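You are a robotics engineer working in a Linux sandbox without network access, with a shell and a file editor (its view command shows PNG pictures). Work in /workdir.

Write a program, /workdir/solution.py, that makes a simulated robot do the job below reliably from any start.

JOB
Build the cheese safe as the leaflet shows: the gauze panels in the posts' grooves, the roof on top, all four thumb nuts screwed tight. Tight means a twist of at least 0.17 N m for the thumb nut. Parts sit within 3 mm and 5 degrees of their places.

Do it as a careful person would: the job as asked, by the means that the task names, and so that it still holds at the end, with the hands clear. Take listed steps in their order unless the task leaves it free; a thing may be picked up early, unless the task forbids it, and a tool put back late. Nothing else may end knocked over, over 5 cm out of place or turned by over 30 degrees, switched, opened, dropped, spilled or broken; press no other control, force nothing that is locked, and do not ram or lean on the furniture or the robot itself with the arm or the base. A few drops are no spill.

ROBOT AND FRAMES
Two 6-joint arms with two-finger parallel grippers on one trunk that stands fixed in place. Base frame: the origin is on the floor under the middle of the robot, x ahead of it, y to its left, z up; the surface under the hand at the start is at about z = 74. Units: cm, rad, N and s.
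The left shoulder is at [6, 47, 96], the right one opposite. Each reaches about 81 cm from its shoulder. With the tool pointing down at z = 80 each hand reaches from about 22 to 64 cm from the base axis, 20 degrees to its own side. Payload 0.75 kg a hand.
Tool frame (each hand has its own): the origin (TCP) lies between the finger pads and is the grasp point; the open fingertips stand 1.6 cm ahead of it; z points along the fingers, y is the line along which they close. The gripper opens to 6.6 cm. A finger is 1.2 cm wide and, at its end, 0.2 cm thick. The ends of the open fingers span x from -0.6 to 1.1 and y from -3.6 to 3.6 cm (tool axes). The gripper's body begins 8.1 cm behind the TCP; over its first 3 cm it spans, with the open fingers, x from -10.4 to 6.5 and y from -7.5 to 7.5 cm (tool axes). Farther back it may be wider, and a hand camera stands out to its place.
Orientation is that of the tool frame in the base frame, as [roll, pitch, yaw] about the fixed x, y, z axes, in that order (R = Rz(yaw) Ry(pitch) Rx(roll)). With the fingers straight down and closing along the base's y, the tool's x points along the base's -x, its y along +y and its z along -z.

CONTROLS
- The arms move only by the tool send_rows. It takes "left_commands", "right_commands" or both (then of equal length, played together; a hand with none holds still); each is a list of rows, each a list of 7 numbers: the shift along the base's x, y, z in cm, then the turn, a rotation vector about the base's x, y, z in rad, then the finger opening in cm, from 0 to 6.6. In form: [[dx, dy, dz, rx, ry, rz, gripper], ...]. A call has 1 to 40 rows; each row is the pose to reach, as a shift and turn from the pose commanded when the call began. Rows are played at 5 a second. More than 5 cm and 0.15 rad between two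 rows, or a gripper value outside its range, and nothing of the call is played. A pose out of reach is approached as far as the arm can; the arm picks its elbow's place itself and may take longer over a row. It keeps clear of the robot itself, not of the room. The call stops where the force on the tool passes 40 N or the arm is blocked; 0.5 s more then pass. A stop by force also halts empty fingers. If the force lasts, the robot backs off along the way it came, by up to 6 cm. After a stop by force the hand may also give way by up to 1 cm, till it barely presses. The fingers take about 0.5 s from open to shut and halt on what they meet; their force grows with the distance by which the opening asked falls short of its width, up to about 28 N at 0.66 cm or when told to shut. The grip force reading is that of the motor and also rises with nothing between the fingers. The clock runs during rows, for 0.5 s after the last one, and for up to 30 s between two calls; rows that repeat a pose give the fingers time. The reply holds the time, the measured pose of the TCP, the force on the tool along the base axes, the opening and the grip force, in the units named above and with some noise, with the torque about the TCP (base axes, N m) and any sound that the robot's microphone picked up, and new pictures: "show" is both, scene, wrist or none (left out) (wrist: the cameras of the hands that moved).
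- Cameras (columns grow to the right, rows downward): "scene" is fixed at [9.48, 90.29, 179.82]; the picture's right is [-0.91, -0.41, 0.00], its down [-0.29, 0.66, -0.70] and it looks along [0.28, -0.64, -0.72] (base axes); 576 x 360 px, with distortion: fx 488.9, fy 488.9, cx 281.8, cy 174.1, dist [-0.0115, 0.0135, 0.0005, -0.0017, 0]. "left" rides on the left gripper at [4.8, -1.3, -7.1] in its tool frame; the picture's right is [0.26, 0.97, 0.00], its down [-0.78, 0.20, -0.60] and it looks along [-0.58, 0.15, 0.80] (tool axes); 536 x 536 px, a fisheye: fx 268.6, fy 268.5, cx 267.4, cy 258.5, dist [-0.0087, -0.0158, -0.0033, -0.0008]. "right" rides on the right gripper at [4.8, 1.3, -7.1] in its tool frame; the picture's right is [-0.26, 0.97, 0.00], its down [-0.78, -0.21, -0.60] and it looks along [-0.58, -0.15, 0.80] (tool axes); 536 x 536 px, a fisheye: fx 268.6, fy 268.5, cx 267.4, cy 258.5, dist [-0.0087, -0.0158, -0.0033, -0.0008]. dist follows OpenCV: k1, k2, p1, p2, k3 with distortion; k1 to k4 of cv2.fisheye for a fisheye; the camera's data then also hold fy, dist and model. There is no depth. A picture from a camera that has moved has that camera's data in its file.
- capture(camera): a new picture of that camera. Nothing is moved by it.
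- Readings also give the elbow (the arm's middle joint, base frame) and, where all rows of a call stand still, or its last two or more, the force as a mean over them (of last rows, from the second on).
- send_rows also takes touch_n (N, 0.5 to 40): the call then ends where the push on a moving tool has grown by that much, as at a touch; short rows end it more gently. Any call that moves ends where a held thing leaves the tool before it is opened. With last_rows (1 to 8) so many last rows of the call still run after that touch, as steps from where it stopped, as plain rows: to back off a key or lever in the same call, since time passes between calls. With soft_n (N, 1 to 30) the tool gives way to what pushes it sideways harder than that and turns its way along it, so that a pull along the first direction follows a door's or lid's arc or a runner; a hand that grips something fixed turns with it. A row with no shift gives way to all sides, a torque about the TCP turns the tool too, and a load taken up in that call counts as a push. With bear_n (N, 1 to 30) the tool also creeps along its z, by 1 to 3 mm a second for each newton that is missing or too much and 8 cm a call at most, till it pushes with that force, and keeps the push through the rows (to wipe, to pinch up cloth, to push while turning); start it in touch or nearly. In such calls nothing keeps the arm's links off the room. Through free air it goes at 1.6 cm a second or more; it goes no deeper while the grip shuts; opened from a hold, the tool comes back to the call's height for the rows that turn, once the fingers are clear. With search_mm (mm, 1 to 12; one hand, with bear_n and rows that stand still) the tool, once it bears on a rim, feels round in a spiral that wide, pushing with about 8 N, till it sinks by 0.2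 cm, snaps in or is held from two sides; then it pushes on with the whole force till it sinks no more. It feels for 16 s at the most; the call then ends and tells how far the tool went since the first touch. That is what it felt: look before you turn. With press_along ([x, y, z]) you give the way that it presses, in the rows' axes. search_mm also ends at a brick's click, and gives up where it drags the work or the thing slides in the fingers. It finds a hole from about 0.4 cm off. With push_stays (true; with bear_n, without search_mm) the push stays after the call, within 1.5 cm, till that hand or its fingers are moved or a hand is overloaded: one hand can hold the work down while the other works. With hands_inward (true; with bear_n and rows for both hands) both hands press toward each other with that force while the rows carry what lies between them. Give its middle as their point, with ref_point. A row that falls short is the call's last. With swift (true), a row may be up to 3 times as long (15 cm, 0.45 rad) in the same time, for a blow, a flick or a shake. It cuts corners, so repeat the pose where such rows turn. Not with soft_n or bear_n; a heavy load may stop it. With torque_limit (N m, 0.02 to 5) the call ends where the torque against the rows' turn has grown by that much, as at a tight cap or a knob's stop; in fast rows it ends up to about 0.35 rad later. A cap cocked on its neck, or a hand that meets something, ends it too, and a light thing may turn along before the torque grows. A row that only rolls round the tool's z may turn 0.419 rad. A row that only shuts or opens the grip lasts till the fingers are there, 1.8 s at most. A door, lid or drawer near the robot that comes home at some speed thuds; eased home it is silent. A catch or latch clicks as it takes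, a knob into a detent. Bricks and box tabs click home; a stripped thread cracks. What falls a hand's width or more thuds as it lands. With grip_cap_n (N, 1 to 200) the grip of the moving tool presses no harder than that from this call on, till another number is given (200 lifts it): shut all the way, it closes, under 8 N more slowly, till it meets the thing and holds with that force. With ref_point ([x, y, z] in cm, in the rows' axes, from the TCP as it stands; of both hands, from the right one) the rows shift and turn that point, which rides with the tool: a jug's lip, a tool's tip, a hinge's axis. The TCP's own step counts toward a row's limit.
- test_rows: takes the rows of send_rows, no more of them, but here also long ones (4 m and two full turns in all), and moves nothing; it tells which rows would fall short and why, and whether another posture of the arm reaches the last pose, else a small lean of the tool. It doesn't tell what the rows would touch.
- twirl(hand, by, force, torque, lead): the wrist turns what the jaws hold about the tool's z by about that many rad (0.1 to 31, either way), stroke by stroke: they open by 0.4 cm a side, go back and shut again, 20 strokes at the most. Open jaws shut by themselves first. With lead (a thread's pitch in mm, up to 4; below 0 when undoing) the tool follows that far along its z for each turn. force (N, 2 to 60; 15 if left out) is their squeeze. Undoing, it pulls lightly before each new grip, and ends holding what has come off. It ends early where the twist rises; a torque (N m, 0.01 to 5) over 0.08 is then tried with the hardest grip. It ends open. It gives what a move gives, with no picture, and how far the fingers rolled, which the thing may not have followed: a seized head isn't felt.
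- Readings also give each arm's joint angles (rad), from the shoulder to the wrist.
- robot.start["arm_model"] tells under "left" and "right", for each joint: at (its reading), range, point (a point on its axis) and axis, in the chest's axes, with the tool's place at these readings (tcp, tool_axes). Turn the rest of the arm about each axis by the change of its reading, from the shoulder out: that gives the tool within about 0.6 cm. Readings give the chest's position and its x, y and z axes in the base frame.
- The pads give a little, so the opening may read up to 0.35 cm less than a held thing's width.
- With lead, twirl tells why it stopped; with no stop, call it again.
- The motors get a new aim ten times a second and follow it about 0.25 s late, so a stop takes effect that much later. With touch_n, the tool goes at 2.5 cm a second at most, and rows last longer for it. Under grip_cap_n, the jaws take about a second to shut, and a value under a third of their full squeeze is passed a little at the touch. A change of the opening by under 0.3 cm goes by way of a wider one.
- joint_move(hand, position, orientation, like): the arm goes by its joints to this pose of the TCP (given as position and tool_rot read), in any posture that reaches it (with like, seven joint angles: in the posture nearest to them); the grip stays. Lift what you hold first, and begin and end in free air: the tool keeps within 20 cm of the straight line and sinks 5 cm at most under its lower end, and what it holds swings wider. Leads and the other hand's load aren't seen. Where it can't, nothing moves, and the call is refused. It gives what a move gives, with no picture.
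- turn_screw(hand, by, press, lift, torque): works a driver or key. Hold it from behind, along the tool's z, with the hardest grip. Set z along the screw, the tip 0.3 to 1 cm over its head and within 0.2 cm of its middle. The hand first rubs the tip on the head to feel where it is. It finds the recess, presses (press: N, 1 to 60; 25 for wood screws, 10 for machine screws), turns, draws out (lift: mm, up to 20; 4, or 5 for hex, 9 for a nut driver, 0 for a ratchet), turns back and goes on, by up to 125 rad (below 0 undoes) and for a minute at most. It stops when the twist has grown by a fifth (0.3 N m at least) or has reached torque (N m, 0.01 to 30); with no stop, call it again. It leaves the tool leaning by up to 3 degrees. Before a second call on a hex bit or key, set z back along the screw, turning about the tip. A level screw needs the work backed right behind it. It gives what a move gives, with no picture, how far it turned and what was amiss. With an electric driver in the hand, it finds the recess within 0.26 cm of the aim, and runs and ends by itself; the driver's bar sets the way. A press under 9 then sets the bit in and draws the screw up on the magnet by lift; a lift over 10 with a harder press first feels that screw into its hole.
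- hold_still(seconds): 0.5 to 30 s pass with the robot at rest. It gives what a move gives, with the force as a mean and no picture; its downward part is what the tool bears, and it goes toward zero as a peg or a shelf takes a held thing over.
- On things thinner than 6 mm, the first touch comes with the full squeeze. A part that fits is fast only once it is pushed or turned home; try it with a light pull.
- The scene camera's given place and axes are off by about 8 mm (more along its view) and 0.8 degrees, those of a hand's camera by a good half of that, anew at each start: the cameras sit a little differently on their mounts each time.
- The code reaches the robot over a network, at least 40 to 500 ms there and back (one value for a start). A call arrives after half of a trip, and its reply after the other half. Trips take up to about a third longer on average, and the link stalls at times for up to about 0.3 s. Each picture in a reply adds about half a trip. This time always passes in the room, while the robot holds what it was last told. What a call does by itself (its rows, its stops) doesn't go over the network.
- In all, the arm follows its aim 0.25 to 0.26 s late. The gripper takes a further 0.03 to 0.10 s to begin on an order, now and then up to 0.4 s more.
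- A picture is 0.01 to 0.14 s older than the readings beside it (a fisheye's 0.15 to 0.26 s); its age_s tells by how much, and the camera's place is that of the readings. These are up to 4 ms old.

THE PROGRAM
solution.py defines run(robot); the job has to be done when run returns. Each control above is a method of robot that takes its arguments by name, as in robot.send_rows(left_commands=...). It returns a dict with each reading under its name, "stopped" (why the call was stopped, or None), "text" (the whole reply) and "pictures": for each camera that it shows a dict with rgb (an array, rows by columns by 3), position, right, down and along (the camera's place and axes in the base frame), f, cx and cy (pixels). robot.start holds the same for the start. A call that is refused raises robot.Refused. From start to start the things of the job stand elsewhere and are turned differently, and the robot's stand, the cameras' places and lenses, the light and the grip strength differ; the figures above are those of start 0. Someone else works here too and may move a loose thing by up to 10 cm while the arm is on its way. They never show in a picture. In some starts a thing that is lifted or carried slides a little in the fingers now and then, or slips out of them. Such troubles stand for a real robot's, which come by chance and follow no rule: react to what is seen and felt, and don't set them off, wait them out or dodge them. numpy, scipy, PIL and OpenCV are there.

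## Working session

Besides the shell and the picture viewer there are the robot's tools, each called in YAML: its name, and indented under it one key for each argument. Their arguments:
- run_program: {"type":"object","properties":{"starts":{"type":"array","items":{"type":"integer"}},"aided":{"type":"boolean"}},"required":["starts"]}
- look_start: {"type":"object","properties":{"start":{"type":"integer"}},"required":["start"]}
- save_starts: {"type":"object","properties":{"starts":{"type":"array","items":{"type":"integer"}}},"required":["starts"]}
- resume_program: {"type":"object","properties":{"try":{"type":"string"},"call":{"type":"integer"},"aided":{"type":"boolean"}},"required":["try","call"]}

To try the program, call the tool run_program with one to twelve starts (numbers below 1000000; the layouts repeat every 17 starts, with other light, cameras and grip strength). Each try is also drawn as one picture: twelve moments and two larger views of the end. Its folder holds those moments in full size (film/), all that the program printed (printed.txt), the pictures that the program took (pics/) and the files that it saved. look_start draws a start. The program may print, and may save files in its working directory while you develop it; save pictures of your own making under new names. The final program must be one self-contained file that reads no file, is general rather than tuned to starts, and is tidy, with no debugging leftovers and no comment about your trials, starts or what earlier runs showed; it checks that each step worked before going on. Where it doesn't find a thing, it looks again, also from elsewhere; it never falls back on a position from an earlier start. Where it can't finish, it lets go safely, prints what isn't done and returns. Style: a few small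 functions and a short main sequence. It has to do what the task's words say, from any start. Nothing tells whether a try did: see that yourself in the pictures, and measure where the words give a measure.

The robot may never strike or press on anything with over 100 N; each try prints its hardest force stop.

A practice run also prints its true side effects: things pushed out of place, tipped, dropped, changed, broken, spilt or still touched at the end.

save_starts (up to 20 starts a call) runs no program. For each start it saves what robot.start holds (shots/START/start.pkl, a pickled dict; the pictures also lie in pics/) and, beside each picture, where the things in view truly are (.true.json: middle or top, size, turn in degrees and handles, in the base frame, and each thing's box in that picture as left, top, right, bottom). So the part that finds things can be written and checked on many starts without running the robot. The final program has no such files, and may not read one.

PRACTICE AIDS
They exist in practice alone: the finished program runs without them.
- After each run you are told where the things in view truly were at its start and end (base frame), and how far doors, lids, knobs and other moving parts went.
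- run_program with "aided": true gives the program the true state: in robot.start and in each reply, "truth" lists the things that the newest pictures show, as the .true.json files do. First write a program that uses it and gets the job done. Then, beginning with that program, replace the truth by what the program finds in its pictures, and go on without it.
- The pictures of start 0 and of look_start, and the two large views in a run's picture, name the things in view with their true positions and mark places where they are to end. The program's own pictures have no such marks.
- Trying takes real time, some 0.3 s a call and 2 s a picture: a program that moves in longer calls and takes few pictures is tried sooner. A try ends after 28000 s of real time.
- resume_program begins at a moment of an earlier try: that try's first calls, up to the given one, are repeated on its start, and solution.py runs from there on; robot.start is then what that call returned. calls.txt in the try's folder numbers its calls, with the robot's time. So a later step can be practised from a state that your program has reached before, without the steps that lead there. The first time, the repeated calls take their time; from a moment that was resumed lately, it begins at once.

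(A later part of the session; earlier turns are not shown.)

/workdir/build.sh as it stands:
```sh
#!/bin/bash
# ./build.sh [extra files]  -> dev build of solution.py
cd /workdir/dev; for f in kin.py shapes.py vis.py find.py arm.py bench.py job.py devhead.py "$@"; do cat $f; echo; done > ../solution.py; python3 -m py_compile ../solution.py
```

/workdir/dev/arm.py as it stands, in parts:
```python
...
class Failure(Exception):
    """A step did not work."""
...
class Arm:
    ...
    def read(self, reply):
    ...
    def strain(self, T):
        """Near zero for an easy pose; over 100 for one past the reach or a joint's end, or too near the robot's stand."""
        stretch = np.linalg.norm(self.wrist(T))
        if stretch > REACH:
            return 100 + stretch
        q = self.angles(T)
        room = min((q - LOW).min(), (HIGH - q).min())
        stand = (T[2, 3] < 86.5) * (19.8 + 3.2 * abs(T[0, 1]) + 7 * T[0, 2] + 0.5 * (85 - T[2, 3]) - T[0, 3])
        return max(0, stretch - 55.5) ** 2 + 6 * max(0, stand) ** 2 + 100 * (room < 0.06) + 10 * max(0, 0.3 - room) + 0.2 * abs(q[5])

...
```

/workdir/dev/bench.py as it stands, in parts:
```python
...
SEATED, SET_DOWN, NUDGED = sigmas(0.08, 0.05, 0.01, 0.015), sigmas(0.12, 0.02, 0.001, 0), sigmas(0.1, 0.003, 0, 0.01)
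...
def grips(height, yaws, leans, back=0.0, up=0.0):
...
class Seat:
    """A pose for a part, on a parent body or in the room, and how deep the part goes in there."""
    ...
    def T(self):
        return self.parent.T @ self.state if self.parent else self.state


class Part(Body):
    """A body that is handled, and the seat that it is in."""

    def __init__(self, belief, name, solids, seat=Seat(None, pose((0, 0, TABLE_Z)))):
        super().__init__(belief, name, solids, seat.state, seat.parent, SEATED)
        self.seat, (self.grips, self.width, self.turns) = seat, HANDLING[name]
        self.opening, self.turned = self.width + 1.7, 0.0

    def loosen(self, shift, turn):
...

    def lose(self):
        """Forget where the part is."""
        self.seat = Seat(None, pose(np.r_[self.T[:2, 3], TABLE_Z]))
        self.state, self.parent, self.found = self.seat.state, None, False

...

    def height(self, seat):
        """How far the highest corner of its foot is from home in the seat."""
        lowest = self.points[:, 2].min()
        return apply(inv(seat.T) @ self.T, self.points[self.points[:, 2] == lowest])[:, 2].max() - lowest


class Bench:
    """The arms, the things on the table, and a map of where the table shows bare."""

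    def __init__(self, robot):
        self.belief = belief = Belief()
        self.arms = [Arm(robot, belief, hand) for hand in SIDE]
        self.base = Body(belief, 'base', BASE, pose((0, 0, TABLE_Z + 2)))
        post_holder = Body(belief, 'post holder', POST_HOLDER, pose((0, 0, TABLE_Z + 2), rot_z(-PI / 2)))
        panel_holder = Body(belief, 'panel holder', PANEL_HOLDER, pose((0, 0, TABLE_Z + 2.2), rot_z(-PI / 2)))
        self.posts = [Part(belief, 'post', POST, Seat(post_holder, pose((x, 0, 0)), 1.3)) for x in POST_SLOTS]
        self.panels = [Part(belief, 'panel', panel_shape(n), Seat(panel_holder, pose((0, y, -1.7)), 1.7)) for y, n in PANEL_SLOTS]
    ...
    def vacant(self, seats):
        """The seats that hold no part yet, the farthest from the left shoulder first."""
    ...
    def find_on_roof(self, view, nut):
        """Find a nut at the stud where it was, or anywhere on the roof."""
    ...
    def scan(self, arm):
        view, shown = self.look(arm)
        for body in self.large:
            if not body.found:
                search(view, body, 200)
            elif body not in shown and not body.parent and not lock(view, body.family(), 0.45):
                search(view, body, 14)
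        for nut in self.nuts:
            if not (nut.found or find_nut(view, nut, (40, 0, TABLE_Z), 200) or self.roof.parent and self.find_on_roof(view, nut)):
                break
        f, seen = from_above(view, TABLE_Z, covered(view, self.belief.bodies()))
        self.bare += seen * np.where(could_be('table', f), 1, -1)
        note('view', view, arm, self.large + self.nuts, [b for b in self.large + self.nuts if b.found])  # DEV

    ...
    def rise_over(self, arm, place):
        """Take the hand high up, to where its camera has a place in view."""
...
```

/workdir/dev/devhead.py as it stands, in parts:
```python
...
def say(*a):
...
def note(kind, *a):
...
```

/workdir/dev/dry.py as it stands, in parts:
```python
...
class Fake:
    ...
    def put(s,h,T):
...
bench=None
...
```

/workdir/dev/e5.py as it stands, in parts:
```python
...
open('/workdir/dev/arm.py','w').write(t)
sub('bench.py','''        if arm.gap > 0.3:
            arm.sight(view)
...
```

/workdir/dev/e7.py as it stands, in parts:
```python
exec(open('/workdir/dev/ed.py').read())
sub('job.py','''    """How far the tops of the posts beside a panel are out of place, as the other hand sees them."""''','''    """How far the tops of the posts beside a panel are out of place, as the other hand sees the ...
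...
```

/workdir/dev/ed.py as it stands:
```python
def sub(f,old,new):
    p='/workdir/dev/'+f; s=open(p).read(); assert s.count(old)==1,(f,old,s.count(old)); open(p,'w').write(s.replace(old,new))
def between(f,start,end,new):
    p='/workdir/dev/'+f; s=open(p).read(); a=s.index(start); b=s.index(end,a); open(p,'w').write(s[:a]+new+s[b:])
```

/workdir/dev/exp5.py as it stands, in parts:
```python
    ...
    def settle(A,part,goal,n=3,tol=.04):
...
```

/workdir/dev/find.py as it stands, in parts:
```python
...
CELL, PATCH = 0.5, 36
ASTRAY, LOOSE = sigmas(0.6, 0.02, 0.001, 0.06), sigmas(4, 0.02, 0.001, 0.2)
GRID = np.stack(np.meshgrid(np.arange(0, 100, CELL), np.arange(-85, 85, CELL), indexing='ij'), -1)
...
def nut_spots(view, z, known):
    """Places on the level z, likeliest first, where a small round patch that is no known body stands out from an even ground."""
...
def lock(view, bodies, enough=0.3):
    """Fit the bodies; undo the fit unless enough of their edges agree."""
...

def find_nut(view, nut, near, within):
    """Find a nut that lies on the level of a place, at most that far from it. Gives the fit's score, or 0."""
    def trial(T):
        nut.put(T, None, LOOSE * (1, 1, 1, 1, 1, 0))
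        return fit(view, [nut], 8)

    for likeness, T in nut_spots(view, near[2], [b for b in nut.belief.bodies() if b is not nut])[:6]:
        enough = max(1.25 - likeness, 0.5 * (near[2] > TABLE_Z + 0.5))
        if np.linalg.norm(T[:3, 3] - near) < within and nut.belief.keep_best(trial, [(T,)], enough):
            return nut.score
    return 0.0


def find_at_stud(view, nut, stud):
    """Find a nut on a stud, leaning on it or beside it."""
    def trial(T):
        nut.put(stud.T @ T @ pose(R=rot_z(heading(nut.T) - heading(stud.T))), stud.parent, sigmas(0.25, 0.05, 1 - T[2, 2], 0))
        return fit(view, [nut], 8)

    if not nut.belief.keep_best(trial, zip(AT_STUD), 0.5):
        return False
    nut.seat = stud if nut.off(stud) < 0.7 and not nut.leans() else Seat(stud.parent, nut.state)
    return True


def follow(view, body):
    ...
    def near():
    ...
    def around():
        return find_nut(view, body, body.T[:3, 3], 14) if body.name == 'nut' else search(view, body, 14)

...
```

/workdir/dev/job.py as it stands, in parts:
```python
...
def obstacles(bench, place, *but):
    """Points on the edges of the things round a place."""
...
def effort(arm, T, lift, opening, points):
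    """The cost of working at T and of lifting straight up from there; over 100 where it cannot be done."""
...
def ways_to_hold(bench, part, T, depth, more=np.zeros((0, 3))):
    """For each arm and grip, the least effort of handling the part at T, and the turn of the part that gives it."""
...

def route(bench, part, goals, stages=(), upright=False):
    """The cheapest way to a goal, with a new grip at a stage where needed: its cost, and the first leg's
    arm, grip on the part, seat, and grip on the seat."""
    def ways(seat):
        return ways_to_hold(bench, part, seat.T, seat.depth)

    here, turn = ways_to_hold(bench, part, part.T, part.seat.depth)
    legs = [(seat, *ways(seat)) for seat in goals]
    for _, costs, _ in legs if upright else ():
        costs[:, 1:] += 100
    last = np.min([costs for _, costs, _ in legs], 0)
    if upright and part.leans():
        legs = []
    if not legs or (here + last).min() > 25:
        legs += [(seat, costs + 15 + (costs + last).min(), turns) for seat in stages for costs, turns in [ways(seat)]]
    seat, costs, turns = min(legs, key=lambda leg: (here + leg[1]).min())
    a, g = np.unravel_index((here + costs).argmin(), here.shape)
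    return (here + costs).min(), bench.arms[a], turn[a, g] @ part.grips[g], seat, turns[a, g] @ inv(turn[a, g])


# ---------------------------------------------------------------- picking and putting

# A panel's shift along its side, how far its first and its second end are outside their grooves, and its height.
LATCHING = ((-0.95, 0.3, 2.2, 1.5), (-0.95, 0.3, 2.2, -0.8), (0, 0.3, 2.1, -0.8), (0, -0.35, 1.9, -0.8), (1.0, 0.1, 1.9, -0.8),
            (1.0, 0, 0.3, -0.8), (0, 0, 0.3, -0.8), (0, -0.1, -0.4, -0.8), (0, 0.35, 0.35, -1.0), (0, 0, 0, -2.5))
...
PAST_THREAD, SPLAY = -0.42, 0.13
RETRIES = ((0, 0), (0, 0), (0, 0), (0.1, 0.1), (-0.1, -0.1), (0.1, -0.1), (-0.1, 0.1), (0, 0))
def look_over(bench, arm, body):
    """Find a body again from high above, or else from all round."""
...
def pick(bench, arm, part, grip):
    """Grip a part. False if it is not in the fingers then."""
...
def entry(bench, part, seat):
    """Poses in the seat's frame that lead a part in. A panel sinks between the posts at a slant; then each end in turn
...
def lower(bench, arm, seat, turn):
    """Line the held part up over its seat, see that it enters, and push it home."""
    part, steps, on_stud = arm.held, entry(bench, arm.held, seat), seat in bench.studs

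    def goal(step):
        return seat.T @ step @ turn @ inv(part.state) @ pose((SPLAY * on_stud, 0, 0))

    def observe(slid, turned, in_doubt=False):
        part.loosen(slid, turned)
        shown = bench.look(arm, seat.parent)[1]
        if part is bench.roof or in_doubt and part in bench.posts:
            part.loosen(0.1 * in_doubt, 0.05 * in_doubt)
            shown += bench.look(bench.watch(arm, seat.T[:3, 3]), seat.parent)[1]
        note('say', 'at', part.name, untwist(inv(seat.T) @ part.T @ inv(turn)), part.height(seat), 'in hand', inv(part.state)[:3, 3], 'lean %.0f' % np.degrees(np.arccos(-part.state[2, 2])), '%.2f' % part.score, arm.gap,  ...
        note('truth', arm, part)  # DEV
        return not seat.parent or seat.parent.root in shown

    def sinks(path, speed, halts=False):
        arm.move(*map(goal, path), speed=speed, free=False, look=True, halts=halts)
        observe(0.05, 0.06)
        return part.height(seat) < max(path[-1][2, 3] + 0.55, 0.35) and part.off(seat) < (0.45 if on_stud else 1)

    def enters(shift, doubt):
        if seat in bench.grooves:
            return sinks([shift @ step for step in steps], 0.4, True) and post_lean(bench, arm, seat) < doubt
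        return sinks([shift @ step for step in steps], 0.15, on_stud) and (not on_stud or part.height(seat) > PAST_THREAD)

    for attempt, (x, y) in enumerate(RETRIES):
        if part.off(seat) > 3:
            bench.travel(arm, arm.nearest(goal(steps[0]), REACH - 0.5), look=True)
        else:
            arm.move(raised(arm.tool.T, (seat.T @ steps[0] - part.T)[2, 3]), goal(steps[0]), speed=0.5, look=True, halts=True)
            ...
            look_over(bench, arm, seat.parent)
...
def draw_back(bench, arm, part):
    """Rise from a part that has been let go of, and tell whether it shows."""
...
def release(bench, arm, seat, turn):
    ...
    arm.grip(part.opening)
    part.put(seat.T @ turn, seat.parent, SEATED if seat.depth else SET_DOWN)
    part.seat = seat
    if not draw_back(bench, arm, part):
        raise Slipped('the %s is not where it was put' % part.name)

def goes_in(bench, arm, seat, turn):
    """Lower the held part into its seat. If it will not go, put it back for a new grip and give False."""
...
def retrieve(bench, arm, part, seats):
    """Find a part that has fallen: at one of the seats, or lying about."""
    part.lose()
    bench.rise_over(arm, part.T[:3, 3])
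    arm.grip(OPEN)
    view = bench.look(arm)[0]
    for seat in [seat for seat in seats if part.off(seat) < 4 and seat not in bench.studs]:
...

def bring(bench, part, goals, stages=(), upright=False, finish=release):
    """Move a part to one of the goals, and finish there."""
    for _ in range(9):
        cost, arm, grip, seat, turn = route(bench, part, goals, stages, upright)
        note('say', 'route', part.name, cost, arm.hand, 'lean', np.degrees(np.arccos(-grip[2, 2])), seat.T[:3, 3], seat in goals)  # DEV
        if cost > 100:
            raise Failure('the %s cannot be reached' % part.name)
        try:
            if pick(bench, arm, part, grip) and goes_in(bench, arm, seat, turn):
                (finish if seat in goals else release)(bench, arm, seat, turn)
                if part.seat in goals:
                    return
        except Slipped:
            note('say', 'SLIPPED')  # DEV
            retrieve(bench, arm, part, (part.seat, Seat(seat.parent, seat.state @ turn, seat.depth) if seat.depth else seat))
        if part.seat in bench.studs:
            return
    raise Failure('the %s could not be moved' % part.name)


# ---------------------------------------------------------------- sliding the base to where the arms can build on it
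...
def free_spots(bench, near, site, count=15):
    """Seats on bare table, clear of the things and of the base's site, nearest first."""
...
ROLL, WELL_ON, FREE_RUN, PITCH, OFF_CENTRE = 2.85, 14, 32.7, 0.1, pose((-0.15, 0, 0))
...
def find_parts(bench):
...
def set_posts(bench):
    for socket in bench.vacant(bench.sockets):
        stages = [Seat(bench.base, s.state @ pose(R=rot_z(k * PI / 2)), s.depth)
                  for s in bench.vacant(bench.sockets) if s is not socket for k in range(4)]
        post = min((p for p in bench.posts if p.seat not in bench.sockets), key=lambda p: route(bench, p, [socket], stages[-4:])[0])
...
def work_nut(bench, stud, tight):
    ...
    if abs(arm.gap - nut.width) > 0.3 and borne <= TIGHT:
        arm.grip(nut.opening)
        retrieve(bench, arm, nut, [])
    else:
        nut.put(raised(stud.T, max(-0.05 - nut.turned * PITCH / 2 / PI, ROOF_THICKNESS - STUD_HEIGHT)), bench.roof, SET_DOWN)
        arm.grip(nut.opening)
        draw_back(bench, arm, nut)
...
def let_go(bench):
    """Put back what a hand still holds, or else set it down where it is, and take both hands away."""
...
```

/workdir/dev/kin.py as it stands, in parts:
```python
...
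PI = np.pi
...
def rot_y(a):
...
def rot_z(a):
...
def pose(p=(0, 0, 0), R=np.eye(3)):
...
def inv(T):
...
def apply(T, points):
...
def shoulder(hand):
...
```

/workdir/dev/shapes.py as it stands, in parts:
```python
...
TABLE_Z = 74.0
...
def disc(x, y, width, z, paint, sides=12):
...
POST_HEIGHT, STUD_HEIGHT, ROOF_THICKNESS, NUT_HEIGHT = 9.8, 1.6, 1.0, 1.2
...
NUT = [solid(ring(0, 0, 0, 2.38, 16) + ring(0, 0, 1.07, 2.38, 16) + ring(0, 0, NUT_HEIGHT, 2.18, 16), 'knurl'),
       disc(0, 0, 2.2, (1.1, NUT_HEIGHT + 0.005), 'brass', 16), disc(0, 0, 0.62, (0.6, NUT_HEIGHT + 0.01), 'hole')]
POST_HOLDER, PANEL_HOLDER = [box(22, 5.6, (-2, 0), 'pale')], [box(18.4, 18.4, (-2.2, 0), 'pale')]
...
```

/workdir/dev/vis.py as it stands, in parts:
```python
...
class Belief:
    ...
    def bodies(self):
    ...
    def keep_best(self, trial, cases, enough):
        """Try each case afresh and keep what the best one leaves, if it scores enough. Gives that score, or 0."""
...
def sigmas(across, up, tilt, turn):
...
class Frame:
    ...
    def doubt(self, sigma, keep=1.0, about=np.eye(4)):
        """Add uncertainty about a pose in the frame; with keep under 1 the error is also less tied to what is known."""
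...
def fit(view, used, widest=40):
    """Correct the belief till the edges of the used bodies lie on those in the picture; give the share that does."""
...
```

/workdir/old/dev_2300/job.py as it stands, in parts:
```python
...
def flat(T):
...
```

View /workdir/pics/m.png

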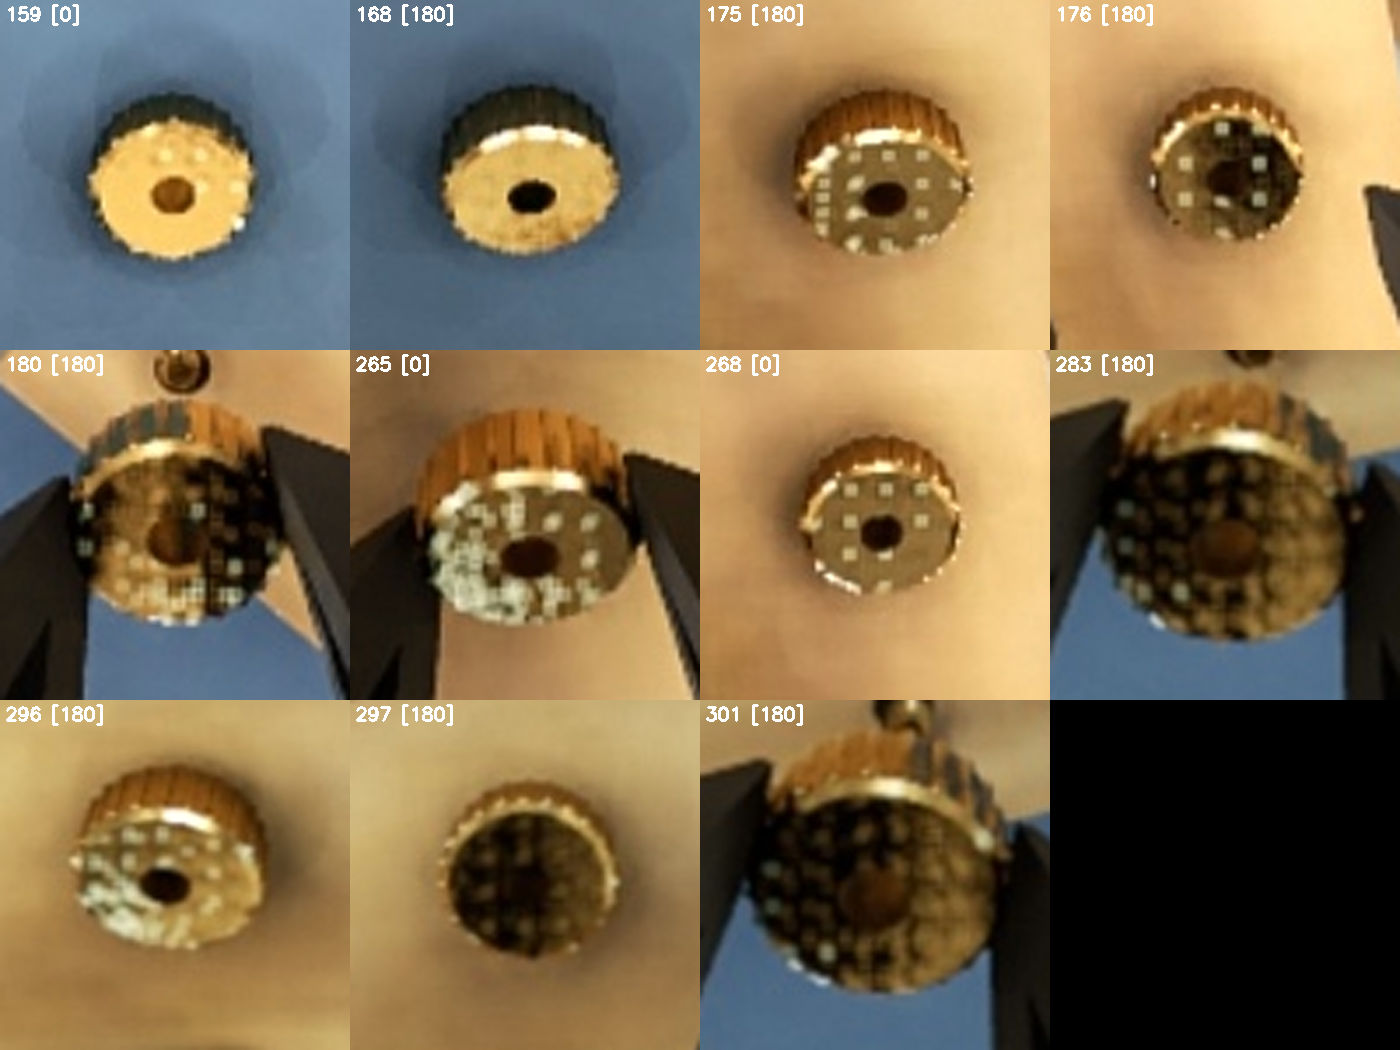

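```bash
cd /workdir; cat > dev/e8.py <<'EOF'
exec(open('/workdir/dev/ed.py').read())
sub('shapes.py','''       disc(0, 0, 2.2, (1.1, NUT_HEIGHT + 0.005), 'brass', 16), disc(0, 0, 0.62, (0.6, NUT_HEIGHT + 0.01), 'hole')]''',
'''       disc(0, 0, 2.2, (1.1, NUT_HEIGHT + 0.005), 'brass', 16), disc(0, 0, 0.62, (-0.01, NUT_HEIGHT + 0.01), 'hole')]
ON_RIM = pose((-NUT_HEIGHT / 2, 0, 1.15), rot_y(PI / 2))''')
sub('find.py',"ASTRAY, LOOSE = sigmas(0.6, 0.02, 0.001, 0.06), sigmas(4, 0.02, 0.001, 0.2)","ASTRAY, LOOSE, ROLLED = sigmas(0.6, 0.02, 0.001, 0.06), sigmas(4, 0.02, 0.001, 0.2), np.array([0.03, 0.6, 0.6, 0.2, 0, 0])")
between('find.py','def find_nut(','def find_at_stud(','''def find_nut(view, nut, near, within):
    """Find a nut on the level of a place, at most that far from it; one that fell may stand on its rim. Gives the fit's score, or 0."""
    def trial(T, sigma, handicap):
        nut.put(T, None, sigma)
        return fit(view, [nut], 8) - handicap

    rims = [pose(R=rot_z(nut.facing() + k * PI / 6)) @ ON_RIM for k in range(-2, 4) if nut.fell]
    for likeness, T in nut_spots(view, near[2], [b for b in nut.belief.bodies() if b is not nut])[:6]:
        cases = [(T, LOOSE * (1, 1, 1, 1, 1, 0), 0)] + [(T @ rim, ROLLED, 0.05) for rim in rims]
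        enough = max(1.25 - likeness, 0.5 * (near[2] > TABLE_Z + 0.5))
        if np.linalg.norm(T[:3, 3] - near) < within and nut.belief.keep_best(trial, cases, enough):
            return nut.score
    return 0.0


''')
sub('find.py',"find_nut(view, body, body.T[:3, 3], 14)","find_nut(view, body, np.r_[body.T[:2, 3], TABLE_Z], 14)")
sub('bench.py','''        self.opening, self.turned = self.width + 1.7, 0.0
''','''        self.opening, self.turned, self.fell, self.inverted = self.width + 1.7, 0.0, False, False
''')
between('bench.py','    def lose(self):','\n\nclass Bench','''    def settle(self, seat, turn):
        """Take it that the part rests in a seat. A nut that has been turned over looks as it did before."""
        self.put(seat.T @ turn if turn[2, 2] > -0.5 else seat.T, seat.parent, SEATED if seat.depth else SET_DOWN)
        self.doubt(ROLLED / 2 * self.stands())
        self.seat = seat

    def lose(self):
        """Forget where the part is."""
        self.seat = Seat(None, pose(np.r_[self.T[:2, 3], TABLE_Z]))
        self.state, self.parent, self.found = self.seat.state, None, False

    def off(self, seat):
        """How far it is beside the seat."""
        return abs(flat(self.T) - flat(seat.T))

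    def leans(self):
        return 0.5 < self.T[2, 2] < 0.98

    def stands(self):
        """Whether it is a nut on its rim."""
        return self.T[2, 2] < 0.5 and self.name == 'nut'

    def facing(self):
        return np.arctan2(self.T[1, 2], self.T[0, 2])

    def height(self, home):
        """How far the highest corner of its foot is over its place at home."""
        return apply(self.T - home, self.points[self.points[:, 2] < self.points[:, 2].min() + 0.02])[:, 2].max()
''')
sub('bench.py','''        for nut in self.nuts:
            if not (nut.found or find_nut(view, nut, (40, 0, TABLE_Z), 200) or self.roof.parent and self.find_on_roof(view, nut)):
                break
''','''        for nut in [nut for nut in self.nuts if not nut.found]:
            if not (find_nut(view, nut, (40, 0, TABLE_Z), 200) or self.roof.parent and self.find_on_roof(view, nut)):
                break
            for double in [n for n in self.nuts if n is not nut and n.found and not n.parent and n.off(nut) < 4]:
                if not (lock(view, [double], 0.45) and double.off(nut) > 2):
                    double.lose()
''')
sub('job.py','''

# ---------------------------------------------------------------- picking and putting
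''','''

def tipping_route(bench, nut, seats):
    """A leg as route gives it, on which the nut is tipped by a quarter turn: onto its rim, or from there onto its other face."""
    def ways(place, yaws, lean):
        poses, points = pose(place) @ grips(0, yaws, [lean], back=0.3, up=1.1), obstacles(bench, place, nut)
        return np.array([[effort(arm, T, 1, nut.opening, points) for T in poses] for arm in bench.arms]), poses

    stands, legs = nut.stands(), []
    yaws = np.degrees(nut.facing()) + np.arange(0, 360, 20)
    here, takes = ways(apply(nut.T, (0, 0, 0.35 if stands else 0.85)), yaws[::9] if stands else yaws, 47)
    here[:, 1:] += 40 * stands
    for seat in seats:
        place = apply(seat.T, (0, 0, 0.85 if stands else 1.2))
        there, gives = ways(place, yaws, -43)
        costs = np.maximum(there, ways(place, yaws, 0 if stands else 47)[0])[:, None] + here[..., None]
        a, t, g = np.unravel_index(costs.argmin(), costs.shape)
        legs.append((costs.min(), bench.arms[a], inv(nut.T) @ takes[t], seat, inv(seat.T) @ gives[g] @ inv(takes[t]) @ nut.T))
    return min(legs, key=lambda leg: leg[0])


# ---------------------------------------------------------------- picking and putting
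''')
sub('job.py',"part.height(seat), 'in hand'","part.height(seat.T @ turn), 'in hand'")
sub('job.py',"return part.height(seat) < max","return part.height(seat.T @ turn) < max")
sub('job.py',"part.height(seat) > PAST_THREAD","part.height(seat.T) > PAST_THREAD")
sub('job.py',"and part.off(seat) < (0.45 if on_stud else 1)","and part.off(home) < (0.45 if on_stud else 1)")
sub('job.py',"part.height(seat.T @ turn), 'in hand'","part.height(home), 'in hand'")
sub('job.py',"return part.height(seat.T @ turn) < max","return part.height(home) < max")
sub('job.py',"part.height(seat.T) > PAST_THREAD","part.height(home) > PAST_THREAD")
sub('bench.py','''    def height(self, home):
        """How far the highest corner of its foot is over its place at home."""
        return apply(self.T - home,''','''    def height(self, seat):
        """How far the highest corner of its foot is from home in the seat."""
        return apply(self.T - seat.T,''')
sub('bench.py','''        return self.parent.T @ self.state if self.parent else self.state

''','''        return self.parent.T @ self.state if self.parent else self.state

    def turned(self, turn):
        return Seat(self.parent, self.state @ turn, self.depth)

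''')
sub('job.py',"part, steps, on_stud = arm.held, entry(bench, arm.held, seat), seat in bench.studs","part, steps, on_stud, home = arm.held, entry(bench, arm.held, seat), seat in bench.studs, seat.turned(turn)")
sub('job.py',"in enumerate(RETRIES):","in enumerate(RETRIES[:2] if on_stud and part.fell else RETRIES):")
sub('job.py','''    part.put(seat.T @ turn, seat.parent, SEATED if seat.depth else SET_DOWN)
    part.seat = seat
''','''    part.settle(seat, turn)
''')
sub('job.py','''    part.lose()
    bench.rise_over(arm, part.T[:3, 3])
''','''    part.lose()
    part.fell, part.inverted = True, False
    bench.rise_over(arm, part.T[:3, 3])
''')
between('job.py','def bring(','        if part.seat in bench.studs:\n            return\n    raise Failure','''def bring(bench, part, goals, stages=(), upright=False, finish=release):
    """Move a part to one of the goals, and finish there. A nut takes its thread only one way up, which does not show:
    one that fell and then does not stay on its stud is turned over."""
    for _ in range(20 if upright else 9):
        tipping = part.stands() or part.inverted and not part.leans()
        cost, arm, grip, seat, turn = tipping_route(bench, part, stages or goals) if tipping else route(bench, part, goals, stages, upright)
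        note('say', 'route', part.name, cost, arm.hand, 'lean', np.degrees(np.arccos(-grip[2, 2])), seat.T[:3, 3], seat in goals)  # DEV
        try:
            if cost > 100:
                look_over(bench, arm, part)
            elif pick(bench, arm, part, grip):
                part.inverted = part.fell if seat in bench.studs else part.inverted and not tipping
                if goes_in(bench, arm, seat, turn):
                    (finish if seat in goals else release)(bench, arm, seat, turn)
                    if part.seat in goals:
                        return
        except Slipped:
            note('say', 'SLIPPED')  # DEV
            retrieve(bench, arm, part, (part.seat, seat.turned(turn) if seat.depth else seat))
''')
sub('job.py',"raise Failure('the %s could not be moved' % part.name)","raise Failure('the %s %s' % (part.name, 'cannot be reached' if cost > 100 else 'could not be moved'))")
sub('job.py','''        stages = [Seat(bench.base, s.state @ pose(R=rot_z(k * PI / 2)), s.depth)
                  for s in bench.vacant(bench.sockets) if s is not socket for k in range(4)]''','''        stages = [s.turned(pose(R=rot_z(k * PI / 2))) for s in bench.vacant(bench.sockets) if s is not socket for k in range(4)]''')
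sub('job.py','''        arm.grip(nut.opening)
        draw_back(bench, arm, nut)
''','''        arm.grip(nut.opening)
        draw_back(bench, arm, nut)
        if nut.inverted and borne < 0 and nut.turned > FREE_RUN + 11:
            nut.seat = Seat(bench.roof, nut.state, STUD_HEIGHT - ROOF_THICKNESS)
''')
EOF
python3 dev/e8.py; sed -n '/def all_seats/,$p' dev/devhead.py; cat dev/x9.py; python3 dev/dry.py 3 7 /workdir/dev/dry9.py 2>&1 | grep -v tight | cut -c1-250
```

```text
def all_seats(b): return b.sockets + b.grooves + [b.crown] + b.studs
def dump_state(b):
    B = b.belief; ix = {id(f): i for i, f in enumerate(B.frames)}
    seat = lambda s: all_seats(b).index(s) if s in all_seats(b) else (ix.get(id(s.parent)), s.state, s.depth)
    return dict(cov=B.cov.copy(), frames=[(f.state, ix.get(id(f.parent)), f.found, seat(f.seat) if hasattr(f, 'seat') else None) for f in B.frames],
                turned=[n.turned for n in b.nuts], arms=[(a.aim, a.opening, a.joints.q, ix.get(id(a.held)), a.gap) for a in b.arms], bare=b.bare.astype(np.int8))
def load_state(b, S, read=True):
    B = b.belief; B.cov = S['cov'].copy(); fr = lambda p: None if p is None else B.frames[p]; b.bare = S['bare'].astype(float)
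    for f, (s, p, k, seat) in zip(B.frames, S['frames']):
        f.state, f.parent, f.found = s, fr(p), k
        if seat is not None: f.seat = all_seats(b)[seat] if isinstance(seat, int) else Seat(fr(seat[0]), *seat[1:])
    for n, t in zip(b.nuts, S.get('turned', ())): n.turned = t
    for a, (aim, o, q, held, gap) in zip(b.arms, S['arms']):
        a.aim, a.opening, a.joints.q, a.held, a.gap = aim, o, q, fr(held), gap
        if read: a.read(a.reply); a.samples = 3
_lower, _DAB, NLOW = lower, DABBING, [0]
def lower(bench, arm, seat, turn):
    global DABBING
    if seat not in bench.studs: return _lower(bench, arm, seat, turn)
    k = NLOW[0]; NLOW[0] += 1; keep = seat.state; a = 1000 * Spy.clock % 6.283
    r = {0: 0.3, 2: 0.5}.get(k, 0)
    if k == 2: DABBING = _DAB[:2] + _DAB[-1:]
    seat.state = keep @ pose((r * np.cos(a), r * np.sin(a), 0)); say('INJECT', k, float(r), (seat.T[:3, :3] @ (seat.state - keep)[:3, 3]) @ arm.tool.T[:3, :3])
    try: _lower(bench, arm, seat, turn)
    finally: seat.state, DABBING = keep, _DAB
3 (34,6,74 c22 e26) slideL0.00:5 (34,6,74 c20 e26) poL24:5 poL0:1 poL0:1 poL0:0 paL10:3 paL10:2 paL0:1 paL0:1 roR20:3 nuR15*:32 nuR0:15 nuR0:14 nuR15*:25 nuL0:8 nuR15*:25 nuL0:8 | t625 c218 v101 (np.float64(1.7), 'hand left c68 None') 3s
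7 (33,14,-91 c25 e26) nuR15:3 (33,14,-91 c25 e26) slideL1.20:13 (34,14,-96 c25 e26) poL0:1 poL0:1 poL12:3 poL12:2 paL0:1 paL0:1 paL0:1 paL0:1 roR40:15 nuR30*:29 nuL0:8 nuR30*:31 nuL0:8 nuL15*:29 nuL0:8 nuR30*:29 nuL0:8 | t679 c233 v109 (np.float64(1.
```

```bash
cd /workdir; python3 - <<'EOF'
exec(open('/workdir/dev/ed.py').read())
sub('arm.py','''        return max(0, stretch - 55.5) ** 2 + 6 * max(0, stand) ** 2 + 100 * (room < 0.06) + 10 * max(0, 0.3 - room) + 0.2 * abs(q[5])''',
'''        joints = 100 * (room < 0.06) + 10 * max(0, 0.3 - room) + 30 * max(0, 0.4 - q[4]) + 0.2 * abs(q[5])
        return max(0, stretch - 55.5) ** 2 + 6 * max(0, stand) ** 2 + joints''')
sub('devhead.py',"turned=[n.turned for n in b.nuts],","turned=[n.turned for n in b.nuts], fell=[(n.fell, n.inverted) for n in b.nuts],")
sub('devhead.py',"    for n, t in zip(b.nuts, S.get('turned', ())): n.turned = t\n","    for n, t in zip(b.nuts, S.get('turned', ())): n.turned = t\n    for n, t in zip(b.nuts, S.get('fell', ())): n.fell, n.inverted = t\n")
EOF
cat > dev/x10.py <<'EOF'
def main(robot):
    global bench
    bench = Bench(robot)
    if not note('resume', bench): find_parts(bench)
    try:
        for k, nut in enumerate(sorted(bench.nuts, key=lambda n: np.linalg.norm(n.T[:3, 3] - shoulder('right')))[:3]):
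            stages = [Seat(bench.roof, pose((x, y, ROOF_THICKNESS))) for x in (-3.5, 3.5) for y in (-5.5, 5.5)]
            goals = stages if k == 2 else free_spots(bench, Seat(None, pose((42, -15, 74))), pose((0, 0, 0)), 6)
            nut.fell = nut.inverted = True
            bring(bench, nut, goals)
            if k < 2:
                retrieve(bench, bench.arms[1], nut, [])
                say('RETRIEVED', nut.T[:3, 3], nut.stands(), np.degrees(nut.facing()), nut.score)
            if nut.stands(): bring(bench, nut, goals)
    except Failure as e: print(e)
    let_go(bench)
EOF
cat > dev/dry10.py <<'EOF'
PAST_THREAD=-9
_sn=start_nuts
def start_nuts(bench):
    for n in bench.nuts:
        if n.seat not in bench.studs: n.inverted=True; bring(bench,n,[Seat(bench.roof, pose((x, y, ROOF_THICKNESS))) for x in (-3.5, 3.5) for y in (-5.5, 5.5)]) if 0 else 0
    _sn(bench)
EOF
python3 dev/dry.py 3 9 14 /workdir/dev/x10.py 2>&1 | cut -c1-250;  python3 dev/dry.py 0 3 6 9 /workdir/dev/dry10.py 2>&1 | grep -v tight | sed 's/.*roR//' | cut -c1-350; ./build.sh x10.py
```

```text
Traceback (most recent call last):
  File "/workdir/dev/dry.py", line 52, in <module>
    rb=Fake(pickle.load(open(f'/workdir/shots/{L}/start.pkl','rb'))); line=[]; t0=time.time(); main(rb)
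                                                                                               ~~~~^^^^
  File "<string>", line 12, in main
  File "/workdir/dev/job.py", line 247, in retrieve
    bench.scan(arm)
    ~~~~~~~~~~^^^^^
  File "/workdir/dev/bench.py", line 171, in scan
    if not (find_nut(view, nut, (40, 0, TABLE_Z), 200) or self.roof.parent and self.find_on_roof(view, nut)):
            ~~~~~~~~^^^^^^^^^^^^^^^^^^^^^^^^^^^^^^^^^^
  File "/workdir/dev/find.py", line 120, in find_nut
    for likeness, T in nut_spots(view, near[2], [b for b in nut.belief.bodies() if b is not nut])[:6]:
                       ~~~~~~~~~^^^^^^^^^^^^^^^^^^^^^^^^^^^^^^^^^^^^^^^^^^^^^^^^^^^^^^^^^^^^^^^^^
  File "/workdir/dev/find.py", line 67, in nut_spots
    f, seen = from_above(view, z + 0.8, covered(view, known, paint))
                                        ~~~~~~~^^^^^^^^^^^^^^^^^^^^
  File "/workdir/dev/find.py", line 29, in covered
    uv = np.stack(np.meshgrid(*[np.arange(2.0, len(view.open), 4)] * 2), -1)
                                                   ^^^^^^^^^
AttributeError: 'NoneType' object has no attribute 'open'
Stopped, as the nut cannot be reached. Not done: the thumb nuts.
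40:23 nuR47*:177 nuR47*:177 nuR47*:177 nuR47*:177 nuR47*:177 nuR47*:177 nuR47*:177 nuR47*:177 nuR47*:177 nuR47*:177 nuR47*:177 nuR47*:177 nuR47*:177 nuR47*:177 nuR47*:177 nuR47*:177 nuR47*:177 nuR47*:177 nuR47*:177 nuR47*:177 | t362 c130 v79 (np.float64(1.8), 'hand right c106 None') 3s
Stopped, as the nut cannot be reached. Not done: the thumb nuts.
20:3 nuR47*:37 nuL137*:13 nuL0*:30 nuR0:15 nuR47*:167 nuR47*:167 nuR47*:167 nuR47*:167 nuR47*:167 nuR47*:167 nuR47*:167 nuR47*:167 nuR47*:167 nuR47*:167 nuR47*:167 nuR47*:167 nuR47*:167 nuR47*:167 nuR47*:167 nuR47*:167 nuR47*:167 nuR47*:167 nuR47*:167 nuR47*:167 | t464 c168 v95 (np.float64(0.4), 'hand right c112 None') 4s
Stopped, as the nut cannot be reached. Not done: the thumb nuts.
30:6 nuR47*:168 nuR47*:168 nuR47*:168 nuR47*:168 nuR47*:168 nuR47*:168 nuR47*:168 nuR47*:168 nuR47*:168 nuR47*:168 nuR47*:168 nuR47*:168 nuR47*:168 nuR47*:168 nuR47*:168 nuR47*:168 nuR47*:168 nuR47*:168 nuR47*:168 nuR47*:168 | t434 c158 v91 (np.float64(0.3), 'hand left c86 panel') 4s
Stopped, as the nut cannot be reached. Not done: the thumb nuts.
30:9 nuL47*:118 nuL47*:118 nuL47*:118 nuL47*:118 nuL47*:118 nuL47*:118 nuL47*:118 nuL47*:118 nuL47*:118 nuL47*:118 nuL47*:118 nuL47*:118 nuL47*:118 nuL47*:118 nuL47*:118 nuL47*:118 nuL47*:118 nuL47*:118 nuL47*:118 nuL47*:118 | t369 c129 v79 (np.float64(2.7), 'hand right c104 roof') 3s
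```

```bash
cd /workdir; python3 - <<'EOF'
exec(open('/workdir/dev/ed.py').read())
s=open('/workdir/dev/job.py').read()
a=s.index('def tipping_route('); b=s.index('# ---------------------------------------------------------------- picking')
tip=s[a:b]; s=s[:a]+s[b:]; a=s.index('def route('); s=s[:a]+tip+s[a:]
open('/workdir/dev/job.py','w').write(s)
sub('job.py','''    here, turn = ways_to_hold(bench, part, part.T, part.seat.depth)
''','''    if part.stands() or part.inverted and not part.leans():
        leg = tipping_route(bench, part, [*stages, *free_spots(bench, part, bench.base.T, 25)])
        if part.stands() or leg[0] < 100:
            return leg
    here, turn = ways_to_hold(bench, part, part.T, part.seat.depth)
''')
sub('job.py',"    if upright and part.leans():","    if upright and (part.leans() or part.inverted):")
sub('job.py','''        tipping = part.stands() or part.inverted and not part.leans()
        cost, arm, grip, seat, turn = tipping_route(bench, part, stages or goals) if tipping else route(bench, part, goals, stages, upright)
''','''        cost, arm, grip, seat, turn = route(bench, part, goals, stages, upright)
''')
sub('job.py',"part.inverted and not tipping","part.inverted and turn[2, 2] > 0.5")
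EOF
python3 dev/dry.py 0 3 6 9 11 14 /workdir/dev/dry10.py 2>&1 | grep -v tight | sed 's/.*roR//' | cut -c1-350; ./build.sh x10.py
```

```text
40:23 nuR47*:18 nuR137*:14 nuR30*:41 nuL0:20 nuR47*:14 nuR137*:13 nuR30*:29 nuL0:8 nuR47*:15 nuR137*:13 nuR30*:29 nuL0:8 nuR47*:14 nuR137*:13 nuR30*:30 nuL0:8 | t849 c293 v139 (np.float64(1.7), 'hand right c119 None') 7s
20:3 nuR47*:37 nuL137*:12 nuL0*:30 nuR0:15 nuR15*:24 nuL47*:15 nuL137*:13 nuL0:8 nuR15*:25 nuL47*:15 nuL137*:13 nuL0:8 nuR15*:25 nuL47*:15 nuL137*:13 nuL0:8 | t871 c296 v137 (np.float64(0.4), 'hand right c112 None') 8s
30:6 nuR47*:15 nuR137*:13 nuR0:23 nuR47*:14 nuR137*:13 nuR15*:30 nuL0:13 nuR30*:29 nuR47*:14 nuR137*:13 nuR0:8 nuR30*:29 nuL47*:21 nuL137*:17 nuL0:8 | t911 c315 v147 (np.float64(0.3), 'hand left c86 panel') 9s
30:9 nuR47*:14 nuR137*:13 nuR15*:25 nuL0:8 nuR47*:18 nuR137*:13 nuR0:8 nuR47*:14 nuR137*:13 nuR15*:25 nuL0:8 nuR47*:15 nuR137*:13 nuR15*:25 nuL0:8 | t837 c285 v135 (np.float64(0.4), 'hand right c229 nut') 8s
20:4 nuR47*:22 nuR137*:13 nuR0:8 nuR47*:14 nuR137*:13 nuR15*:25 nuL0:8 nuR47*:15 nuR137*:13 nuR0:9 nuR47*:14 nuR137*:13 nuR15*:25 nuL0:8 | t842 c286 v134 (np.float64(0.8), 'hand right c119 None') 8s
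20:3 nuR47*:15 nuR137*:13 nuR0:8 nuR47*:15 nuR137*:13 nuR0:8 nuL47*:24 nuR137*:19 nuR15*:25 nuL0:8 nuR47*:15 nuR137*:13 nuR15*:25 nuL0:8 | t844 c287 v132 (np.float64(0.3), 'hand right c233 None') 9s
```

run_program:
  starts: [128,133,122,130]
  aided: true

```text
start 128: the program ran to its end; ended at 272 s after 89 calls; force stops 0; side effects: none; picture: runs/038_start128/film.png
truly, at the start (base frame, cm): cheese safe base middle [38.7, 16.8, 75.0], turned -174.0 degrees; corner post middle [50.5, 47.4, 81.0], turned -92.0 degrees; corner post middle [50.3, 41.9, 81.0], turned -92.0 degrees; corner post middle [50.1, 36.4, 81.0], turned -92.0 degrees; corner post middle [49.9, 30.9, 81.0], turned -92.0 degrees; short gauze panel middle [25.9, 39.6, 79.3], turned -88.0 degrees; long gauze panel middle [30.7, 39.8, 79.3], turned -88.0 degrees; short gauze panel middle [35.5, 40.0, 79.3], turned -88.0 degrees; long gauze panel middle [40.3, 40.2, 79.3], turned -88.0 degrees; cheese safe roof middle [29.5, -15.1, 75.9], turned -98.0 degrees; thumb nut middle [56.0, -10.3, 74.6], turned -16.0 degrees; thumb nut middle [50.7, -33.1, 74.6], turned 157.0 degrees; thumb nut middle [53.2, -5.0, 74.6], turned 65.0 degrees; thumb nut middle [43.5, -5.9, 74.6], turned 90.0 degrees; panel holder middle [33.1, 39.9, 75.1], turned -88.0 degrees; post holder middle [50.2, 39.1, 75.0], turned -92.0 degrees
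truly, at the end (base frame, cm): 
calls 89 clock 272 real 403 in calls 381

start 133: the program ran to its end; ended at 270 s after 89 calls; force stops 0; side effects: none; picture: runs/038_start133/film.png
truly, at the start (base frame, cm): cheese safe base middle [34.7, 8.1, 75.0], turned 142.0 degrees; corner post middle [48.1, 44.0, 81.0], turned -87.0 degrees; corner post middle [48.4, 38.5, 81.0], turned -87.0 degrees; corner post middle [48.8, 33.0, 81.0], turned -87.0 degrees; corner post middle [49.1, 27.5, 81.0], turned -87.0 degrees; short gauze panel middle [24.7, 34.0, 79.3], turned -93.0 degrees; long gauze panel middle [29.5, 33.8, 79.3], turned -93.0 degrees; short gauze panel middle [34.3, 33.5, 79.3], turned -93.0 degrees; long gauze panel middle [39.1, 33.3, 79.3], turned -93.0 degrees; cheese safe roof middle [32.4, -30.7, 75.9], turned 87.0 degrees; thumb nut middle [38.5, -11.1, 74.6], turned 93.0 degrees; thumb nut middle [53.1, 8.9, 74.6], turned 21.0 degrees; thumb nut middle [45.8, -17.6, 74.6], turned 29.0 degrees; thumb nut middle [43.5, -13.0, 74.6], turned 172.0 degrees; panel holder middle [31.9, 33.7, 75.1], turned -93.0 degrees; post holder middle [48.6, 35.8, 75.0], turned -87.0 degrees
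truly, at the end (base frame, cm): cheese safe base middle [34.7, 8.1, 75.0], turned 142.0 degrees; corner post middle [48.1, 44.0, 81.0], turned -87.0 degrees; corner post middle [48.4, 38.5, 81.0], turned -87.0 degrees; corner post middle [48.8, 33.0, 81.0], turned -87.0 degrees; corner post middle [49.1, 27.5, 81.0], turned -87.0 degrees; short gauze panel middle [24.7, 34.0, 79.3], turned -93.0 degrees; long gauze panel middle [29.5, 33.8, 79.3], turned -93.0 degrees; short gauze panel middle [34.3, 33.5, 79.3], turned -93.0 degrees; long gauze panel middle [39.1, 33.3, 79.3], turned -93.0 degrees; cheese safe roof middle [32.4, -30.7, 75.9], turned 87.0 degrees; thumb nut middle [29.8, -10.0, 74.6], turned 9.0 degrees; thumb nut middle [53.1, 8.9, 74.6], turned 21.0 degrees; thumb nut middle [49.8, -24.7, 74.6], turned -86.0 degrees; thumb nut middle [37.9, -27.4, 75.6], turned 46.0 degrees; panel holder middle [31.9, 33.7, 75.1], turned -93.0 degrees; post holder middle [48.6, 35.8, 75.0], turned -87.0 degrees
calls 89 clock 270 real 396 in calls 375

start 122: the program ran to its end; ended at 309 s after 101 calls; force stops 0; side effects: none; picture: runs/038_start122/film.png
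truly, at the start (base frame, cm): cheese safe base middle [41.9, 4.4, 75.0], turned 35.0 degrees; corner post middle [58.8, 42.5, 81.0], turned -109.0 degrees; corner post middle [57.0, 37.3, 81.0], turned -109.0 degrees; corner post middle [55.2, 32.1, 81.0], turned -109.0 degrees; corner post middle [53.4, 26.9, 81.0], turned -109.0 degrees; short gauze panel middle [29.5, 32.9, 79.3], turned -94.0 degrees; long gauze panel middle [34.3, 32.6, 79.3], turned -94.0 degrees; short gauze panel middle [39.1, 32.3, 79.3], turned -94.0 degrees; long gauze panel middle [43.9, 32.0, 79.3], turned -94.0 degrees; cheese safe roof middle [38.7, -26.2, 75.9], turned -74.0 degrees; thumb nut middle [62.8, -41.6, 74.6], turned 165.0 degrees; thumb nut middle [49.0, -43.8, 74.6], turned 72.0 degrees; thumb nut middle [61.2, -32.5, 74.6], turned -86.0 degrees; thumb nut middle [59.6, -21.7, 74.6], turned -90.0 degrees; panel holder middle [36.7, 32.4, 75.1], turned -94.0 degrees; post holder middle [56.1, 34.7, 75.0], turned -109.0 degrees
truly, at the end (base frame, cm): cheese safe base middle [41.9, 4.4, 75.0], turned 35.0 degrees; corner post middle [58.8, 42.5, 81.0], turned -109.0 degrees; corner post middle [57.0, 37.3, 81.0], turned -109.0 degrees; corner post middle [55.2, 32.1, 81.0], turned -109.0 degrees; corner post middle [53.4, 26.9, 81.0], turned -109.0 degrees; short gauze panel middle [29.5, 32.9, 79.3], turned -94.0 degrees; long gauze panel middle [34.3, 32.6, 79.3], turned -94.0 degrees; short gauze panel middle [39.1, 32.3, 79.3], turned -94.0 degrees; long gauze panel middle [43.9, 32.0, 79.3], turned -94.0 degrees; cheese safe roof middle [38.7, -26.2, 75.9], turned -74.0 degrees; thumb nut middle [55.1, -29.6, 74.6], turned 141.0 degrees; thumb nut middle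 [49.9, -14.7, 74.6], turned -127.0 degrees; thumb nut middle [44.9, -28.1, 75.6], turned -17.0 degrees; thumb nut middle [59.6, -21.7, 74.6], turned -90.0 degrees; panel holder middle [36.7, 32.4, 75.1], turned -94.0 degrees; post holder middle [56.1, 34.7, 75.0], turned -109.0 degrees
calls 101 clock 309 real 441 in calls 420

start 130: the program ran to its end; ended at 297 s after 94 calls; force stops 0; side effects: none; picture: runs/038_start130/film.png
truly, at the start (base frame, cm): cheese safe base middle [33.1, 11.9, 75.0], turned 174.0 degrees; corner post middle [54.7, 52.1, 81.0], turned -102.0 degrees; corner post middle [53.5, 46.7, 81.0], turned -102.0 degrees; corner post middle [52.3, 41.3, 81.0], turned -102.0 degrees; corner post middle [51.1, 36.0, 81.0], turned -102.0 degrees; short gauze panel middle [22.6, 37.4, 79.3], turned -102.0 degrees; long gauze panel middle [27.3, 36.4, 79.3], turned -102.0 degrees; short gauze panel middle [32.0, 35.4, 79.3], turned -102.0 degrees; long gauze panel middle [36.7, 34.4, 79.3], turned -102.0 degrees; cheese safe roof middle [30.1, -26.1, 75.9], turned 81.0 degrees; thumb nut middle [40.7, -3.0, 74.6], turned -129.0 degrees; thumb nut middle [56.8, -23.7, 74.6], turned 16.0 degrees; thumb nut middle [23.4, -4.8, 74.6], turned -63.0 degrees; thumb nut middle [50.5, -11.8, 74.6], turned 115.0 degrees; panel holder middle [29.7, 35.9, 75.1], turned -102.0 degrees; post holder middle [52.9, 44.0, 75.0], turned -102.0 degrees
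truly, at the end (base frame, cm): cheese safe base middle [33.1, 11.9, 75.0], turned 174.0 degrees; corner post middle [54.7, 52.1, 81.0], turned -102.0 degrees; corner post middle [53.5, 46.7, 81.0], turned -102.0 degrees; corner post middle [52.3, 41.3, 81.0], turned -102.0 degrees; corner post middle [51.1, 36.0, 81.0], turned -102.0 degrees; short gauze panel middle [22.6, 37.4, 79.3], turned -102.0 degrees; long gauze panel middle [27.3, 36.4, 79.3], turned -102.0 degrees; short gauze panel middle [32.0, 35.4, 79.3], turned -102.0 degrees; long gauze panel middle [36.7, 34.4, 79.3], turned -102.0 degrees; cheese safe roof middle [30.1, -26.1, 75.9], turned 81.0 degrees; thumb nut middle [34.9, -30.4, 75.6], turned 44.0 degrees; thumb nut middle [29.9, -10.3, 74.6], turned 145.0 degrees; thumb nut middle [49.7, -25.4, 74.6], turned -68.0 degrees; thumb nut middle [50.5, -11.8, 74.6], turned 115.0 degrees; panel holder middle [29.7, 35.9, 75.1], turned -102.0 degrees; post holder middle [52.9, 44.0, 75.0], turned -102.0 degrees
calls 94 clock 296 real 420 in calls 397
```

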